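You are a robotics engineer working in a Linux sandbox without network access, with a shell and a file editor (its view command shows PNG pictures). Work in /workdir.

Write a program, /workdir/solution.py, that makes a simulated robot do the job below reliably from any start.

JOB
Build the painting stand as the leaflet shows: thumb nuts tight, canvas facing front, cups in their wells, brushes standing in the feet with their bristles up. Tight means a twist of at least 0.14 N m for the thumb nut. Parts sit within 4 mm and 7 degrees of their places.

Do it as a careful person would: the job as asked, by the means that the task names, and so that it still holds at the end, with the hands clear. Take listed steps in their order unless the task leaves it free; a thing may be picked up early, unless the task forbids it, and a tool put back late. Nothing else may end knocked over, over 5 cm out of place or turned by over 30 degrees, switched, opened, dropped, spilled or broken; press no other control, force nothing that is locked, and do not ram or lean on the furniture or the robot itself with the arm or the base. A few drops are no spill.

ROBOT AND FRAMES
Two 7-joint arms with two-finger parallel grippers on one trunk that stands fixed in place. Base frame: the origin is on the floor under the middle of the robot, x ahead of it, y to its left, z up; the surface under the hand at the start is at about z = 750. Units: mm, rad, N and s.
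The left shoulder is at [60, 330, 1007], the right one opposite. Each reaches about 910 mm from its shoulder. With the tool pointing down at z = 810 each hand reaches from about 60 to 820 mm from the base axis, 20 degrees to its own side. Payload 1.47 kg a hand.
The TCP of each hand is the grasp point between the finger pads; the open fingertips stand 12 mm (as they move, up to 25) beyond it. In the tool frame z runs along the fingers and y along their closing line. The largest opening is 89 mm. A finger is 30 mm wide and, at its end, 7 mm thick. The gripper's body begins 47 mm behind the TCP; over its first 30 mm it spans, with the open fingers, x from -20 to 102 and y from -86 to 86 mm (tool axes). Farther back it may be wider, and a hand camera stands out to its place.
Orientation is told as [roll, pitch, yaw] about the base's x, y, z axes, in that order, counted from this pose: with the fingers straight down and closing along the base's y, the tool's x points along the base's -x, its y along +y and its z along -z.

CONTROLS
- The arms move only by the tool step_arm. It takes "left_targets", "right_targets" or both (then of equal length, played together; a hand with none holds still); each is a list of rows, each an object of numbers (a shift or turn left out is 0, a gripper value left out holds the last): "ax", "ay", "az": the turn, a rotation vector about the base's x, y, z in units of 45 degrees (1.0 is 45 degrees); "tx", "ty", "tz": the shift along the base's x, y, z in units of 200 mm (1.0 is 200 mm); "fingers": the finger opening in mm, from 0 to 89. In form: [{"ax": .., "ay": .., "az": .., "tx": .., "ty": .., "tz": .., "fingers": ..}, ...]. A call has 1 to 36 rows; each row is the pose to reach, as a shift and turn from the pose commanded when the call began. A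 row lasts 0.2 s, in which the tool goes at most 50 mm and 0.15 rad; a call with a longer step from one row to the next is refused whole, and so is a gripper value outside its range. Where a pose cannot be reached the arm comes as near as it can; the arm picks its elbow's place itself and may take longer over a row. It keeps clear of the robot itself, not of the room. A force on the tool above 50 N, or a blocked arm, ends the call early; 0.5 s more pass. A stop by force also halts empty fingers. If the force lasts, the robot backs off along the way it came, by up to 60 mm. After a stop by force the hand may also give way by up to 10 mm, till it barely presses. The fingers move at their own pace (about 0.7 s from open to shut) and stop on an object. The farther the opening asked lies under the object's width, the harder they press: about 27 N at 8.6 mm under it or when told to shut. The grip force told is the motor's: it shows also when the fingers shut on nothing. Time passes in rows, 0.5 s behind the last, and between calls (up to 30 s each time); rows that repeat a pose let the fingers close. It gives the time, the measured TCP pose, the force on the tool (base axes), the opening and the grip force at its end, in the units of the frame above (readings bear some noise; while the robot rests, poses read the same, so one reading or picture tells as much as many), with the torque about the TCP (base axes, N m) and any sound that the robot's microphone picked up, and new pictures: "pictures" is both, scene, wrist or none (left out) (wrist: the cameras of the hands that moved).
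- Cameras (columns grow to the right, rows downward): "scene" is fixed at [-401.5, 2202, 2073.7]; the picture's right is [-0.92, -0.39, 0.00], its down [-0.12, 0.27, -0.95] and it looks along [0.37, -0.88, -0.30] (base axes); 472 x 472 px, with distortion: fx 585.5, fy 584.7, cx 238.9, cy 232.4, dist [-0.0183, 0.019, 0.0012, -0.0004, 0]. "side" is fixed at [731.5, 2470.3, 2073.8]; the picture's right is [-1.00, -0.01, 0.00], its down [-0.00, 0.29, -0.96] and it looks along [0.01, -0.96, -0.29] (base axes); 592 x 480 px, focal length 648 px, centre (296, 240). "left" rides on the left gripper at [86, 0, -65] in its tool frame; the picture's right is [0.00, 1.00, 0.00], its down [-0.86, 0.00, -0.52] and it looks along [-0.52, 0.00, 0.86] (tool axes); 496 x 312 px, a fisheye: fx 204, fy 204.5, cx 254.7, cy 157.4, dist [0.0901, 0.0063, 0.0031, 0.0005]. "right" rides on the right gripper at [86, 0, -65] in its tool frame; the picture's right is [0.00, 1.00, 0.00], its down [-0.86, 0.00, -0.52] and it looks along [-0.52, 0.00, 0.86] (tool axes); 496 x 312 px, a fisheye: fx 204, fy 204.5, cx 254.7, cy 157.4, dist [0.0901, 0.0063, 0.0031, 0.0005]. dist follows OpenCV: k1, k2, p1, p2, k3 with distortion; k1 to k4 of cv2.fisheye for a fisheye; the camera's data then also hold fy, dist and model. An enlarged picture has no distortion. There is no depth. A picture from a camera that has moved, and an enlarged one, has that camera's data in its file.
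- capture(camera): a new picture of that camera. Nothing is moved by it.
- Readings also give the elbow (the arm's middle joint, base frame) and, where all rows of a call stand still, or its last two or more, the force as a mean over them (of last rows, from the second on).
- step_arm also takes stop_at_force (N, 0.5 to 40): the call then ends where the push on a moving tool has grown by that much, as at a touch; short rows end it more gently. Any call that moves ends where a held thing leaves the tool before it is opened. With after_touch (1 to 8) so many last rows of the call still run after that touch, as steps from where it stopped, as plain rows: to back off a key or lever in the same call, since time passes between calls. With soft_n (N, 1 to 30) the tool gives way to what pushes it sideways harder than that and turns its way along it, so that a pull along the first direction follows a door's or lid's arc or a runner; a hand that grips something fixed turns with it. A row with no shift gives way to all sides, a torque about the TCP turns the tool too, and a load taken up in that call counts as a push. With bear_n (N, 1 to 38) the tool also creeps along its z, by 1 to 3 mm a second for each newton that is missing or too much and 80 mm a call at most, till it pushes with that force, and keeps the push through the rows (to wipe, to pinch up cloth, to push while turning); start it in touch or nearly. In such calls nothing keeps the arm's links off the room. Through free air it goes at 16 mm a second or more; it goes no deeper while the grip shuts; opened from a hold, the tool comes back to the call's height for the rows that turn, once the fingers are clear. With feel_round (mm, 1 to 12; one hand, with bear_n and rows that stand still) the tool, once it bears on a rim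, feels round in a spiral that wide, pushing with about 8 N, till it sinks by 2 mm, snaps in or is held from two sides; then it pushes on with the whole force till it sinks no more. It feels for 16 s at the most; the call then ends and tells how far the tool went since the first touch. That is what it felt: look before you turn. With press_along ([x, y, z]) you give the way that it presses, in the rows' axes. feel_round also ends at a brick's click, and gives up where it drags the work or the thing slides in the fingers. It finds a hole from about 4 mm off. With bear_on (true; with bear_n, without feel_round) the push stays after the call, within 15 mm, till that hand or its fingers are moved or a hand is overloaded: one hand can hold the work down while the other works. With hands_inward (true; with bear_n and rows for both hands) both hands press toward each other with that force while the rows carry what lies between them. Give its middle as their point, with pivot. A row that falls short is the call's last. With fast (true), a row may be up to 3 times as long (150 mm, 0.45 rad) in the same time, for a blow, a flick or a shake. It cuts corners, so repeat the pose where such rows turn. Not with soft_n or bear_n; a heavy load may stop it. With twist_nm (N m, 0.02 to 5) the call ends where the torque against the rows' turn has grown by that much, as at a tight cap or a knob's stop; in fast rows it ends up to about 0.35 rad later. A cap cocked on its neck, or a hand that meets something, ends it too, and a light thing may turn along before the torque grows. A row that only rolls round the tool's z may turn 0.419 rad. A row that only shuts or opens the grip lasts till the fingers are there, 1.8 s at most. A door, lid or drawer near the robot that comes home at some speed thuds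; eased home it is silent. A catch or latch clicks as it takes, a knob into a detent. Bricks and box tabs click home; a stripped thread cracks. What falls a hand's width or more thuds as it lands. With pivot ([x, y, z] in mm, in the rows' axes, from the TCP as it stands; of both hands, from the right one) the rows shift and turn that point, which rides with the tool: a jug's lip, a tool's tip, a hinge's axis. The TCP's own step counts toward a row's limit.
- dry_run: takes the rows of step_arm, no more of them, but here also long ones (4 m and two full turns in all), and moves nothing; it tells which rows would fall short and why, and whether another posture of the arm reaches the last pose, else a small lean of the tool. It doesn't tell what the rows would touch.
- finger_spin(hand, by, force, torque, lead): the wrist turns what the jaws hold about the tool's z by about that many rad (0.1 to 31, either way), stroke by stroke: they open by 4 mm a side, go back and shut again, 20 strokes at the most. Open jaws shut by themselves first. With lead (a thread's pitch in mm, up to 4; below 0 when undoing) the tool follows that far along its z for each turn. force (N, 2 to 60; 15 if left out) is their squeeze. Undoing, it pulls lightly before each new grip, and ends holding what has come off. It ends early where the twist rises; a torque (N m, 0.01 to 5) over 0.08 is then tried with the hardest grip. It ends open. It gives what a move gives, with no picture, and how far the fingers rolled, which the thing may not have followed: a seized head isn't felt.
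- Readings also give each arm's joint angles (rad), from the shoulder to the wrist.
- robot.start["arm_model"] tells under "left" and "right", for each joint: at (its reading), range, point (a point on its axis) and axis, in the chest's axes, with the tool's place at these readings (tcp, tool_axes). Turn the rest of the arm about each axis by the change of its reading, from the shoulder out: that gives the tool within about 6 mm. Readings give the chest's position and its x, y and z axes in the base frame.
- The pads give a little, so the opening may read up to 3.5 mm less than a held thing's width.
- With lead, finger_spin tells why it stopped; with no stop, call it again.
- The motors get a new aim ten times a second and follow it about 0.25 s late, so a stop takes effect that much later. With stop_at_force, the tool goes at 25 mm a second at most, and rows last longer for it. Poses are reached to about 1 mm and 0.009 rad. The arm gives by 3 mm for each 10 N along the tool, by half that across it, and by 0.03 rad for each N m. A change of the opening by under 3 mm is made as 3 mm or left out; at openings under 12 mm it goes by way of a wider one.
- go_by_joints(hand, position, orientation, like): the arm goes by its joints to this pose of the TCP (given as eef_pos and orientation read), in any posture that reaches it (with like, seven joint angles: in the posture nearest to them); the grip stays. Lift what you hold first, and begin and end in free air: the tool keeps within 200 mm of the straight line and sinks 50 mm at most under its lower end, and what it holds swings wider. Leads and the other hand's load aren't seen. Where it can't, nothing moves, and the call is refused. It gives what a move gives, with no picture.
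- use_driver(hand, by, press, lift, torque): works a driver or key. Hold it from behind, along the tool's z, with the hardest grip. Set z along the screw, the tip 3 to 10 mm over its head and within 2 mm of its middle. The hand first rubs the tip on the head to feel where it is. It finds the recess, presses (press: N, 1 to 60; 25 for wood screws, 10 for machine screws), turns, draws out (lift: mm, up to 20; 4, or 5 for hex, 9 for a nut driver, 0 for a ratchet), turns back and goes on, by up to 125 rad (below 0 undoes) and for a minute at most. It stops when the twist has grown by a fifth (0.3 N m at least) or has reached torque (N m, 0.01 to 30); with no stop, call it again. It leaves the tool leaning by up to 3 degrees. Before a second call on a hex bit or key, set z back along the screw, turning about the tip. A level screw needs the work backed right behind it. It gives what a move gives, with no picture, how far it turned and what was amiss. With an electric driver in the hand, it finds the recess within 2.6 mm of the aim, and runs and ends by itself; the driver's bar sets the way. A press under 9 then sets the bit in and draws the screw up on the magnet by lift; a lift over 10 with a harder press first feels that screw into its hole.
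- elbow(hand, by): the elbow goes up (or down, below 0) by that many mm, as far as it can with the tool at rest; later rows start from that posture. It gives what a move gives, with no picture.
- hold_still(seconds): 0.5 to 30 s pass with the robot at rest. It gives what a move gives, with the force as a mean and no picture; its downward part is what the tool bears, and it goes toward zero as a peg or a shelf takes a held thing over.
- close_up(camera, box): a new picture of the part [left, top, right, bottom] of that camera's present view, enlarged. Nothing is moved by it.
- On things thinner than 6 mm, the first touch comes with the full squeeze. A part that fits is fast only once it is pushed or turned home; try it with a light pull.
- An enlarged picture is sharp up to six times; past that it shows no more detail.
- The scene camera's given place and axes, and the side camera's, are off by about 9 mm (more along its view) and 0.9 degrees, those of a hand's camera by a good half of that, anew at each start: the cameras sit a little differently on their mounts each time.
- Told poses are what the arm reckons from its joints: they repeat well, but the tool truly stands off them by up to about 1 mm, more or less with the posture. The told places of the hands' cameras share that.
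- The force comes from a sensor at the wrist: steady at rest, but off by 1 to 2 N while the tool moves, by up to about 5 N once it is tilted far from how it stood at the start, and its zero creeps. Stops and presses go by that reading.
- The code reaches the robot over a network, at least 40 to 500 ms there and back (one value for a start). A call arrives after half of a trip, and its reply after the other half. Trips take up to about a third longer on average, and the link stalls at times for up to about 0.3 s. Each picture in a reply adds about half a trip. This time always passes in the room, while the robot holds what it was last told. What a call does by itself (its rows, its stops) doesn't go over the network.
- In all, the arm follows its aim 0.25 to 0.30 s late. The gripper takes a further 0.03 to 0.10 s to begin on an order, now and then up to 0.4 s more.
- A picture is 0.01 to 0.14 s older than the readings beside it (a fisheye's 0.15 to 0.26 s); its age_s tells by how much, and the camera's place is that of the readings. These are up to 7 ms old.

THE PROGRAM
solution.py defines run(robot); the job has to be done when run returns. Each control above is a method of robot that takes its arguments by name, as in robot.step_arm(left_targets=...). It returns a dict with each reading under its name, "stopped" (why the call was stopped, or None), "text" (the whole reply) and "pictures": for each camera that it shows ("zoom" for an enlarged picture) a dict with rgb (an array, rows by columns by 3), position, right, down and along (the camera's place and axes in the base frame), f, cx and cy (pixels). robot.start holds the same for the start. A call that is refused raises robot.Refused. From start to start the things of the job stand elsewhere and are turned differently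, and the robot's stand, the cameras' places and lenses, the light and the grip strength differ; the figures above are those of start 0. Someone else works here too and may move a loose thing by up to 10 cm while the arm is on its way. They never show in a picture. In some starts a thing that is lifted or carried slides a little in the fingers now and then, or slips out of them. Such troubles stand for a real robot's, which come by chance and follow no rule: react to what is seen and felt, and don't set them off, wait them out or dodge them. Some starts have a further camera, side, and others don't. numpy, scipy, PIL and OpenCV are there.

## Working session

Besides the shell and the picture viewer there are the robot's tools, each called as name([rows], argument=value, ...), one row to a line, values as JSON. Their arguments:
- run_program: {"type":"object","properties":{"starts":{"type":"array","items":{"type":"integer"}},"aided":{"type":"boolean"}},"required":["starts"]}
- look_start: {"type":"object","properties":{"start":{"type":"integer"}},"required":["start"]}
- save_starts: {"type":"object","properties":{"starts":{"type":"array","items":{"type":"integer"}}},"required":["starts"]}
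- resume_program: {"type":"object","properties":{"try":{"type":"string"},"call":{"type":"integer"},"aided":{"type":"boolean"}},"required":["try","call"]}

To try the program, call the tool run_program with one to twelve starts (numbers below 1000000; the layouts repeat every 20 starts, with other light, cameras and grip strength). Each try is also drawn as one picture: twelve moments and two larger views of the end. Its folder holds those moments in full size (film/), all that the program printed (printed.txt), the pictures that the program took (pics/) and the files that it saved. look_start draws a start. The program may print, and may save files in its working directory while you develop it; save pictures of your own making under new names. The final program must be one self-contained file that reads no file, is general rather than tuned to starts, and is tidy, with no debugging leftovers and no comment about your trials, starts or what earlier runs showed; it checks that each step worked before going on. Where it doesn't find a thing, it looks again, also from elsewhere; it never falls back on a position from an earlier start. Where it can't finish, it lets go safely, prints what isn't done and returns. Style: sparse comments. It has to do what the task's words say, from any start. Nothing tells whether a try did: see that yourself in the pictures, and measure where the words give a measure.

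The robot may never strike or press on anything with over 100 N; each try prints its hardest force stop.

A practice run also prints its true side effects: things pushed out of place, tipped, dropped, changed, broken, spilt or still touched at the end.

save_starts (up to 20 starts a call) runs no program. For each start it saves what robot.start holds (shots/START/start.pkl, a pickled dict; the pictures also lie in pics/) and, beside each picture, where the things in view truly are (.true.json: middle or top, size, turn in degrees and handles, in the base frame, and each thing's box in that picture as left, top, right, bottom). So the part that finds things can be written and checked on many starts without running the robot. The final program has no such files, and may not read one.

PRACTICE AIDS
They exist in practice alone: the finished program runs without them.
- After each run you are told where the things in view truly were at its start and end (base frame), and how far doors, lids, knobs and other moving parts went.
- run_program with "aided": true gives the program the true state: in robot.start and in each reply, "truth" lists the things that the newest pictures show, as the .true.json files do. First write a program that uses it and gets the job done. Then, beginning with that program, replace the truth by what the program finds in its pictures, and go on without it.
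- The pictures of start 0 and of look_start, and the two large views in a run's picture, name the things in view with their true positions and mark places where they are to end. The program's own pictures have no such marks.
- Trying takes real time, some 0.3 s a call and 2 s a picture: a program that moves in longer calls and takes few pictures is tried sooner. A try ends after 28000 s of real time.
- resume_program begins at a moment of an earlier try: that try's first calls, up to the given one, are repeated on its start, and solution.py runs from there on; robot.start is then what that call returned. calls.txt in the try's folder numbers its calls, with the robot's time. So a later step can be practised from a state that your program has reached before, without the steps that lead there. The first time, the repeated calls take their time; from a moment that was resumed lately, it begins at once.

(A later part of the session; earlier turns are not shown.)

```bash
cd /workdir && ls && wc -l src/*.py
```

```text
build.py
d0000_after.jpg
dev.py
dims.py
e0.py
e1.py
e2.py
e3.py
e4.py
e5.py
explib.py
f1.txt
f2.txt
fake.py
h1.py
mont.py
off.py
pics
rect.py
rigs
runs
shots
sm.py
solution.py
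src
src_015
src_016
src_017
src_018
start0
sub.py
t_all.sh
t_beam.py
t_cup.py
t_drop.py
t_fat.py
t_grp.py
t_nut.py
t_p.py
t_plan.py
t_rec.py
t_rim.py
t_see.py
t_watch.py
t_way.py
tl.py
tx.py
v
vv.py
   154 src/00_head.py
   120 src/10_shape.py
   131 src/15_kinds.py
    25 src/20_paint.py
   214 src/30_fit.py
   267 src/35_find.py
   145 src/40_kin.py
   125 src/45_arm.py
   375 src/50_plan.py
   271 src/60_look.py
   258 src/70_act.py
   276 src/75_shift.py
   327 src/80_job.py
  2688 total
```

```bash
cd /workdir && cat src/80_job.py && cat dev.py && cat build.py
```

```text
# ---------------------------------------------------------------- the job

class Seat:
    """A place in the stand. Its part comes down into it from the first of the levels and can catch at each of them;
    it first meets its hosts at the spots. The fingers leave it to slide the last of the way, the drop, by itself."""

    def __init__(self, rig, title, place, hosts, levels, spots, drop=0.0):
        self.rig, self.title, self.kind = rig, title, KIT[title.split()[-1]]
        self.place, self.hosts, self.levels, self.stroke = np.array(place, float), hosts, levels, levels[0]
        self.spots, self.drop, self.part = np.array(spots, float), drop, None
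        self.screwed = self.kind.name == 'nut'
        self.slack = 0 if self.screwed else np.clip(levels[-1] - 4, 0, 12)

    @property
    def nominal(self):
        return self.rig.beam.home @ pose(self.place)

    @property
    def parts(self):
        return [host.part for host in self.hosts]

    def frame(self, lift=0.0):
        """The part's pose that far over the seat, as the hosts really stand."""
        entry = raised(self.nominal, self.stroke)
        spots = apply(entry, self.spots)
        moves = [host.part.T @ inv(host.nominal) for host in self.hosts]
        real = np.array([apply(move, spot) for move, spot in zip(itertools.cycle(moves), spots)])
        yaw = turn_of(moves[0])[2]
        if len(moves) > 1:
            yaw = cross(unit(spots[0] - spots[1]), unit(real[0] - real[1]))[2]
        entry = nudged(entry, np.r_[0, 0, 0, 0, 0, 0 if self.kind.round else yaw])
        return pose((real - apply(entry, self.spots)).mean(0) + (lift - self.stroke) * Z) @ entry

    def height(self, part):
        return part.place[2] - self.frame()[2, 3]

    def is_under(self, part, within=8):
        return norm(part.place[:2] - self.frame()[:2, 3]) < within and self.height(part) > -5

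    def take_in(self, part):
        self.part, part.built, part.home, part.hosts = part, True, self.nominal, self.parts
        shift_stand(self.rig, {})


def leaflet(rig):
    """The seats in the leaflet's order."""
    sides = {'left': 1, 'right': -1}
    base = Seat(rig, 'beam', (0, 0, 0), [], [0], [])
    base.part = rig.beam

    def pair(name, x, y, z, hosts, *more):
        return [Seat(rig, f'{side} {name}', (x, s * y, z), [host], *more) for (side, s), host in zip(sides.items(), hosts)]

    def on_posts(name, x, z, levels, bottom):
        return Seat(rig, name, (x, 0, z), posts, levels, [(-x, s * POST_Y, bottom) for s in sides.values()])

    feet = pair('foot', 0, FOOT_Y, 13, [base] * 2, [32, 19.7, 12], [(-24, 0, -13), (24, 0, -13)])
    posts = pair('post', 0, POST_Y, 117, [base] * 2, [26], [(0, 0, -111)])
    blocks = pair('block', 0, POST_Y, 47, posts, [196, 174], [(0, 0, -15)])
    ledge = on_posts('ledge', -5.5, 69, [166, 144], -7)
    canvas = Seat(rig, 'canvas', (-17, 0, 118), [ledge], [8], [(0, 66, -50), (0, -66, -50)])
    clamp = on_posts('clamp', -12.5, 170, [65, 43, 5], -7)
    rail = on_posts('rail', 0, 212, [22], -6)
    mast = Seat(rig, 'mast', (0, 0, 126), [rail], [212, 171, 70, 26], [(0, 0, -120)])
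    washers = pair('washer', 0, POST_Y, 220, posts, [10], [(0, 0, -2)], 3.0)
    nuts = pair('nut', 0, POST_Y, 229.5, posts, [6], [(0, 0, -7.5)])
    cups = pair('cup', -6, WELL_Y, 82, [ledge] * 2, [8], [(0, 0, -14)])
    brushes = pair('brush', BRUSH_X, FOOT_Y, 70, feet, [21], [(0, 0, -65)])
    return [*feet, *posts, *blocks, ledge, canvas, clamp, rail, mast, *washers, *nuts, *cups, *brushes]


OVER, PUSH, TWIST, ATTEMPTS = 3.0, 2.8, 0.22, 8


def line_up(plan, seat, lift, watched, reach):
    """Brings the held part to that height over its seat, as exactly as the arm allows."""
    arm, part = plan.arm, plan.part
    for allowed in (0.5, 0.5, 1.5, 1.5, 2.5):
        measure(arm, apply(raised(part.T, -2), seat.spots), watched, reach)
        wanted, reach = seat.frame(lift), 1.5
        miss, askew_by = apply(wanted, seat.spots) - apply(part.T, seat.spots), twist_between(part.T, wanted)[3:]
        dev.log('off', miss.ravel(), askew_by * 1e3)
        tilt = norm(askew_by[:2 if part.kind.round else 3]) / 0.012
        off = max(norm(miss[:, :2]).max(), 0.5 * tilt)
        if off > 0.5:
            release_height(plan, seat)
            if tilt < 1 and norm(np.ptp(miss[:, :2], axis=0)) < 0.6:
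                wanted = pose(miss.mean(0)) @ part.T
            arm.shift(wanted @ inv(arm.hold), **({'stop_at_force': 5} if off > 3 else {}))
            check_grip(plan)
        if off < allowed:
            return
    raise Trouble(f'the {part.kind.name} can not be lined up with its place')


def release_height(plan, seat):
    """How near to its seat the hand can bring the part, the way that it holds it."""
    arm = plan.arm
    hand, things = hand_boxes(plan.width, GAPE).at(inv(arm.hold)), Room(arm).things
    for lift in np.arange(seat.drop, seat.slack + 0.1):
        if hand.at(seat.frame(lift)).gap(things) > (-0.5 if lift + 1 > seat.slack else 0.5):
            return lift
    raise Trouble(f'the {seat.kind.name} has slid too far in the fingers')


def bring_over(plan, seat):
    """Carries the part to just over its seat, with the other hand watching; tells whether that hand does."""
    arm = plan.arm
    travel(arm, plan.put)
    check_grip(plan)
    measure(arm, apply(seat.frame(seat.stroke + HOVER / 2), seat.spots), False, 5)
    seated = seat.frame(release_height(plan, seat)) @ inv(arm.hold)
    arm.move(seat.frame(seat.stroke + HOVER / 2) @ inv(arm.hold), 15, stop_at_force=6)
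    check_grip(plan)
    arm.move(seat.frame(seat.stroke + 5) @ inv(arm.hold), 2, stop_at_force=4)
    path = arm.chain.follow(through([arm.T, seated, pose(plan.put_way) @ seated]), arm.q[None])[0][0]
    watched = watch(arm, seat.parts, apply(seat.frame(seat.stroke), seat.spots), [arm.q, *path])
    dev.log('watched', watched, arm.other.T[:3, 3], arm.other.T[:3, 2])
    check_grip(plan)
    line_up(plan, seat, seat.stroke + 5, watched, 3)
    return watched


def push_home(plan, seat, watched):
    """Lowers the part into its seat; where it catches, it is felt in, or looked at and set right.
    Tells whether it went as far as the hand can take it."""
    arm, part = plan.arm, plan.part
    arm.rest()
    best, fruitless, zero = np.inf, 0, arm.force
    while fruitless < 7:
        height, home = seat.height(part), seat.stroke - 1 if seat.screwed else release_height(plan, seat)
        depth = height - home + (OVER if seat.screwed or not home else 0)
        stopped = sink(arm, depth, [height - level for level in seat.levels + [home]], PUSH + 0.3 * fruitless)
        check_grip(plan)
        left = seat.height(part) - home
        dev.log('descent', bool(stopped), 'left', left, 'home', float(home), arm.force - zero, arm.torque)
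        best, fruitless = min(best, left), 0 if left < best - 3 else fruitless + 1
        if left < 1.5 or fruitless > 0 and left + home < min(seat.slack, 5):
            return left < 1.5
        if fruitless % 2 == 0:
            feel(arm, 1.5 + 0.25 * fruitless, 0.2 / max(norm(seat.spots[0, :2]), 24), zero)
            dev.log('wiggled', seat.height(part) - home, arm.force - zero)
        else:
            arm.move(raised(arm.aim, 2.5))
            line_up(plan, seat, seat.height(part), watched, 3)
    raise Trouble(f'the {seat.title} does not go in')


def tighten(plan, seat):
    """Screws the held nut down; tells whether it got tight."""
    arm = plan.arm
    park(arm.other)
    while seat.height(plan.part) > -4:
        reply = arm.call('finger_spin', hand=arm.name, by=25.0, torque=TWIST, lead=1.0)
        arm.aim = arm.T.copy()
        dev.log('spun', reply['stopped'], seat.height(plan.part), arm.width, reply['text'][-700:], list(reply))
        if reply['stopped']:
            return 'torque asked' in reply['stopped']
    return False


def sits_in(seat, part, views):
    """Whether the views show the part in its seat. If they show it near by, it is taken to be there."""
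    rig = seat.rig
    spots, look = apply(seat.frame(), seat.spots), ((2, 2, 3, 0.02, 0.02, 0.02), None, views, [part])
    dev.keep('after', (seat, part, views))
    fits = [fit_with(rig, spots, part.kind, seat.frame(), *look, 3, True)]
    if fits[0][0].score < 0.85:
        fits += [fit_with(rig, spots, part.kind, T, *look, 6, False) for T in (seat.frame(), part.T)]
    body, stand = max(fits, key=lambda f: f[0].worth)
    dev.draw('after', body.traces, views)
    if body.score > 0.45:
        shift_stand(rig, stand)
        part.T = body.T
    off = twist_between(seat.frame(), body.T)
    dev.log('after', seat.title, off * dev.K, [round(float(f[0].score), 2) for f in fits], [round(float(b.score), 2) for b in stand.values()], apply(inv(rig.beam.T), part.place))
    return body.score > 0.45 and norm(off[:2]) < 3.6 and -OVER < off[2] < 2.5 and norm(off[3:5 if part.kind.round else 6]) < 5 * DEG


def build_in(plan, seat):
    arm, part, watched = plan.arm, plan.part, False
    take(plan)
    if part.lift:
        watched = bring_over(plan, seat)
        home = push_home(plan, seat, watched)
    if seat.screwed:
        home, watched = tighten(plan, seat), False
    let_go(plan)
    if seat.screwed and not home:
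        raise Trouble(f'the {seat.title} does not get tight')
    groups = np.r_[part.boxes.corners(), around(part.place, 35)], around(apply(part.T, seat.spots).mean(0), 45)
    if not (home and sits_in(seat, part, both_views(arm, groups, watched))
            or sits_in(seat, part, close_looks(seat.rig, part))):
        raise Trouble(f'the {seat.title} does not sit in its place')
    seat.take_in(part)


def find_again(seat, part):
    """Looks for a part that is not where it was: in its seat if it was last over that, else all around."""
    rig, last = seat.rig, part.T
    if seat.is_under(part, 30):
        for lift in [0] + [level for level in seat.levels if 8 < level < seat.height(part) + 3][:1]:
            part.T = seat.frame(lift)
            if inspect(rig, part):
                return
    rig.parts.remove(part)
    near = np.clip(last[:3, 3], rig.middle - (110, 420, 0), rig.middle + (150, 420, 0))
    dev.log('search', part.kind.name, near)
    search(rig, [part.kind], [[near + 110 * Y, near - 110 * Y], *whole_table(rig)])


def loose_parts(seat):
    """The loose parts that would suit the seat, once it is sure how each of them lies."""
    rig, kind = seat.rig, seat.kind
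    for _ in range(4):
        parts = [p for p in rig.parts if p.kind is kind and not p.built]
        if not parts and search(rig, [kind], whole_table(rig)):
            break
        for part in parts:
            if not part.sure and not inspect(rig, part):
                find_again(seat, part)
        parts = [p for p in rig.parts if p.kind is kind and not p.built]
        if parts and all(p.sure for p in parts):
            return [p for p in parts if seat.is_under(p)] or parts
    raise Trouble(f'no loose {kind.name} is to be found')


def choose(seat, parts):
    """The best plan for one of the parts: to the seat, or else to a spot where it can be taken anew.
    None if a part had to be rolled over or slid clear first."""
    rig, goal, stroke = seat.rig, seat.frame(seat.drop), seat.stroke - seat.drop
    for part in parts:
        part.lift = LIFT
        if seat.is_under(part):
            threaded = seat.screwed and seat.height(part) < seat.stroke - 1 and part.T[2, 2] > 0.99
            part.lift = 0 if threaded else max(LIFT, seat.stroke - seat.height(part) + HOVER)
    plans = [plan for part in parts if (plan := best_plan(rig, part, goal, stroke, seat.spots))]
    if plans:
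        return min(plans, key=lambda plan: plan.cost)
    liftable = [part for part in parts if best_plan(rig, part, part.T)]
    for way, part in itertools.product((detour, handover), liftable):
        if plan := way(rig, part, goal, stroke):
            return plan
    for part in liftable:
        for stop in itertools.islice(free_spots(rig, part, part.T), 4):
            if norm(stop[:3, 3] - part.place) > 40 and (plan := best_plan(rig, part, stop)):
                return plan
    if any(way(rig, part) for way, part in itertools.product((roll_over, slide), parts)):
        return None
    parts[0].sure = False
    raise Trouble(f'the {seat.kind.name} can not be gripped where it lies')


def fill(seat):
    """Builds a part into the seat, and sets right what goes wrong on the way."""
    trouble = 'it lies too awkwardly'
    for _ in range(ATTEMPTS):
        plan = None
        try:
            parts = loose_parts(seat)
            if seat.is_under(parts[0]) and not seat.screwed and sits_in(seat, parts[0], close_looks(seat.rig, parts[0])):
                return seat.take_in(parts[0])
            plan = choose(seat, parts)
            dev.plan(plan)
            if plan and plan.stroke:
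                return build_in(plan, seat)
            if plan:
                take(plan)
                set_down(plan)
        except Trouble as error:
            trouble = error
            print(f'{seat.title}: {trouble}')
            dev.log('TROUBLE', seat.title, trouble)
            recover(seat, plan, trouble)
    raise Trouble(f'the {seat.title} could not be built in: {trouble}')


def recover(seat, plan, trouble):
    """Gets the hands empty and clear, and finds a part that has got lost."""
    lost = isinstance(trouble, Lost)
    if plan and not lost:
        plan.part.failed.append((plan.arm, plan.start @ plan.grasp))
    for holder in filter(None, (plan, plan and plan.giver)):
        try:
            if holder.arm.load:
                put_aside(holder)
                lost = False
        except Lost:
            lost = True
        except Trouble:
            unload(holder)
    for arm in seat.rig.arms:
        open_up(arm)
        if isinstance(trouble, NoWay):
            with contextlib.suppress(NoWay):
                park(arm)
    if lost:
        find_again(seat, plan.part)


def run(robot):
    dev.robot = robot = dev.wrap(robot)
    rig, seats = Rig(robot), []
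    try:
        first = find_beam(rig)
        seats = leaflet(rig)
        calibrate(first)
        calibrate(first.other)
        find_leaflet(rig)
        search(rig, STOCK, whole_table(rig))
        rig.furnish()
        for seat in seats:
            dev.log('=====', seat.title)
            fill(seat)
            dev.keep(seat.title.replace(' ', '_'), (rig, seats))
    except Trouble as trouble:
        print(f'Stopped: {trouble}.')
        dev.log('STOPPED', trouble)
    for arm in rig.arms:
        try:
            park(arm)
        except Trouble as trouble:
            print(f'Not parked: {trouble}.')
    undone = [seat.title for seat in seats if seat.part is None]
    print('The stand is built.' if seats and not undone else f'Not done: {", ".join(undone) or "all of it"}.')
import pickle, time, os
from PIL import Image
np.set_printoptions(precision=2, suppress=True, linewidth=200)
class Dev:
    verbose = 0
    K = (1, 1, 1, 1e3, 1e3, 1e3)
    def __init__(s):
        s.calls = 0; s.clock = 0; s.n = 0; s.t0 = time.time(); s.file = 'log.txt'; s.text = ''
    def log(s, *a, level=0):
        if level > s.verbose: return
        t = ' '.join(('%.2f' % x if isinstance(x, float) else str(x)) for x in a)
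        t = '[%d %.0fs c%.0f] %s' % (s.calls, s.clock, time.process_time(), t)
        if s.file is None: print(t)
        else: open(s.file, 'a').write(t + '\n')
    def plan(s, plan):
        if plan: s.log('plan', plan.part.kind.name, plan.arm.name, 'HAND' if plan.giver else 'direct' if plan.stroke else 'DETOUR', 'cost', float(plan.cost), 'tip', apply(plan.grasp, tip_of(plan.width) * Z).round(), 'w', float(plan.width), 'pick z', (plan.start @ plan.grasp)[:3, 2], 'put z', (plan.goal @ plan.grasp)[:3, 2], 'x', (plan.goal @ plan.grasp)[:3, 0], 'up', plan.start[2, :3], plan.goal[2, :3])
    def wrap(s, robot):
        class R:
            start, Refused = robot.start, robot.Refused
            def __getattr__(r, name):
                def f(**k):
                    s.calls += 1
                    try: reply = getattr(robot, name)(**k)
                    except robot.Refused as e:
                        s.log('REFUSED', name, e, {a: np.round(b, 2).tolist() for a, b in k.items() if a in ('position', 'orientation', 'like')}); raise
                    s.clock = reply.get('clock', s.clock); s.text = reply.get('text', '')
                    opts = {a: b for a, b in k.items() if not a.endswith('targets') and a not in ('like',)}
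                    if s.file: open('texts.txt', 'a').write('#%d %s %s\n%s\n' % (s.calls, name, opts, s.text if name not in ('capture', 'close_up') else ''))
                    return reply
                return f
        return R()
    def draw(s, name, traces, views, cols=4):
        ims = []
        for v in views:
            im = np.ascontiguousarray(v.rgb).copy()
            for t in traces:
                if t.view is v:
                    m = t.misses()[0]; ok = ((np.abs(m) < np.maximum(1.3, .25 * t.scale)[:, None]) * t.merit).max(1) > 0.15
                    for (x, y), o in zip(v.project(apply(t.body.T, t.P)), ok):
                        cv2.circle(im, (int(x * 16), int(y * 16)), 16, (0, 255, 0) if o else (255, 0, 255), -1, cv2.LINE_AA, 4)
            ims.append(im[::-1, ::-1])
        if not ims: return
        cols = min(cols, len(ims)); h = max(i.shape[0] for i in ims)
        M = np.zeros((-(-len(ims) // cols) * h, cols * 496, 3), np.uint8)
        for k, i in enumerate(ims): M[k // cols * h:k // cols * h + i.shape[0], k % cols * 496:k % cols * 496 + i.shape[1]] = i
        Image.fromarray(M).save('d%04d_%s.jpg' % (s.calls, name), quality=88)
    def keep(s, name, thing):
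        class P(pickle.Pickler):
            def persistent_id(p, o):
                if isinstance(o, Kind): return ('kind', o.name)
                if isinstance(o, np.ndarray) and o.dtype == np.uint8 and o.ndim == 3: return ('jpg', cv2.imencode('.jpg', o[..., ::-1], [1, 97, cv2.IMWRITE_JPEG_SAMPLING_FACTOR, cv2.IMWRITE_JPEG_SAMPLING_FACTOR_444])[1].tobytes())
                if isinstance(o, Trace): return ('none', '')
                if type(o).__name__ == 'R': return ('robot', '')
                if isinstance(o, type) and globals().get(o.__name__) is o: return ('class', o.__name__)
        if s.file: P(open('k%04d_%s.pkl' % (s.calls, name), 'wb')).dump(thing)
    def load(s, path, robot=None):
        class U(pickle.Unpickler):
            def persistent_load(u, p): return None if p[0] == 'none' else np.ascontiguousarray(cv2.imdecode(np.frombuffer(p[1], np.uint8), 1)[..., ::-1]) if p[0] == 'jpg' else KIT[p[1]] if p[0] == 'kind' else globals()[p[1]] if p[0] == 'class' else robot
        return U(open(path, 'rb')).load()
dev = Dev()
Rig.sheet = None; Rig.slides = 0; Plan.giver = None

ATTEMPTS = 4
_fill = fill
def fill(seat):
    if None in seat.parts: return dev.log('STOPPED', 'skipped')
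    try: _fill(seat)
    except Trouble as t: dev.log('STOPPED', t)
"""python3 build.py [final | extra.py]"""
import sys,glob,re
arg=sys.argv[1] if len(sys.argv)>1 else ''
s=''.join(open(f).read() for f in sorted(glob.glob('/workdir/src/*.py')))
if arg=='final':
    s=''.join(l for l in s.splitlines(True) if not re.match(r'\s*dev\.',l))
else:
    s+='\n\n'+open('/workdir/dev.py').read()+('\n\n'+open(arg).read() if arg else '')
open(sys.argv[2] if len(sys.argv)>2 else '/workdir/solution.py','w').write(s)
```

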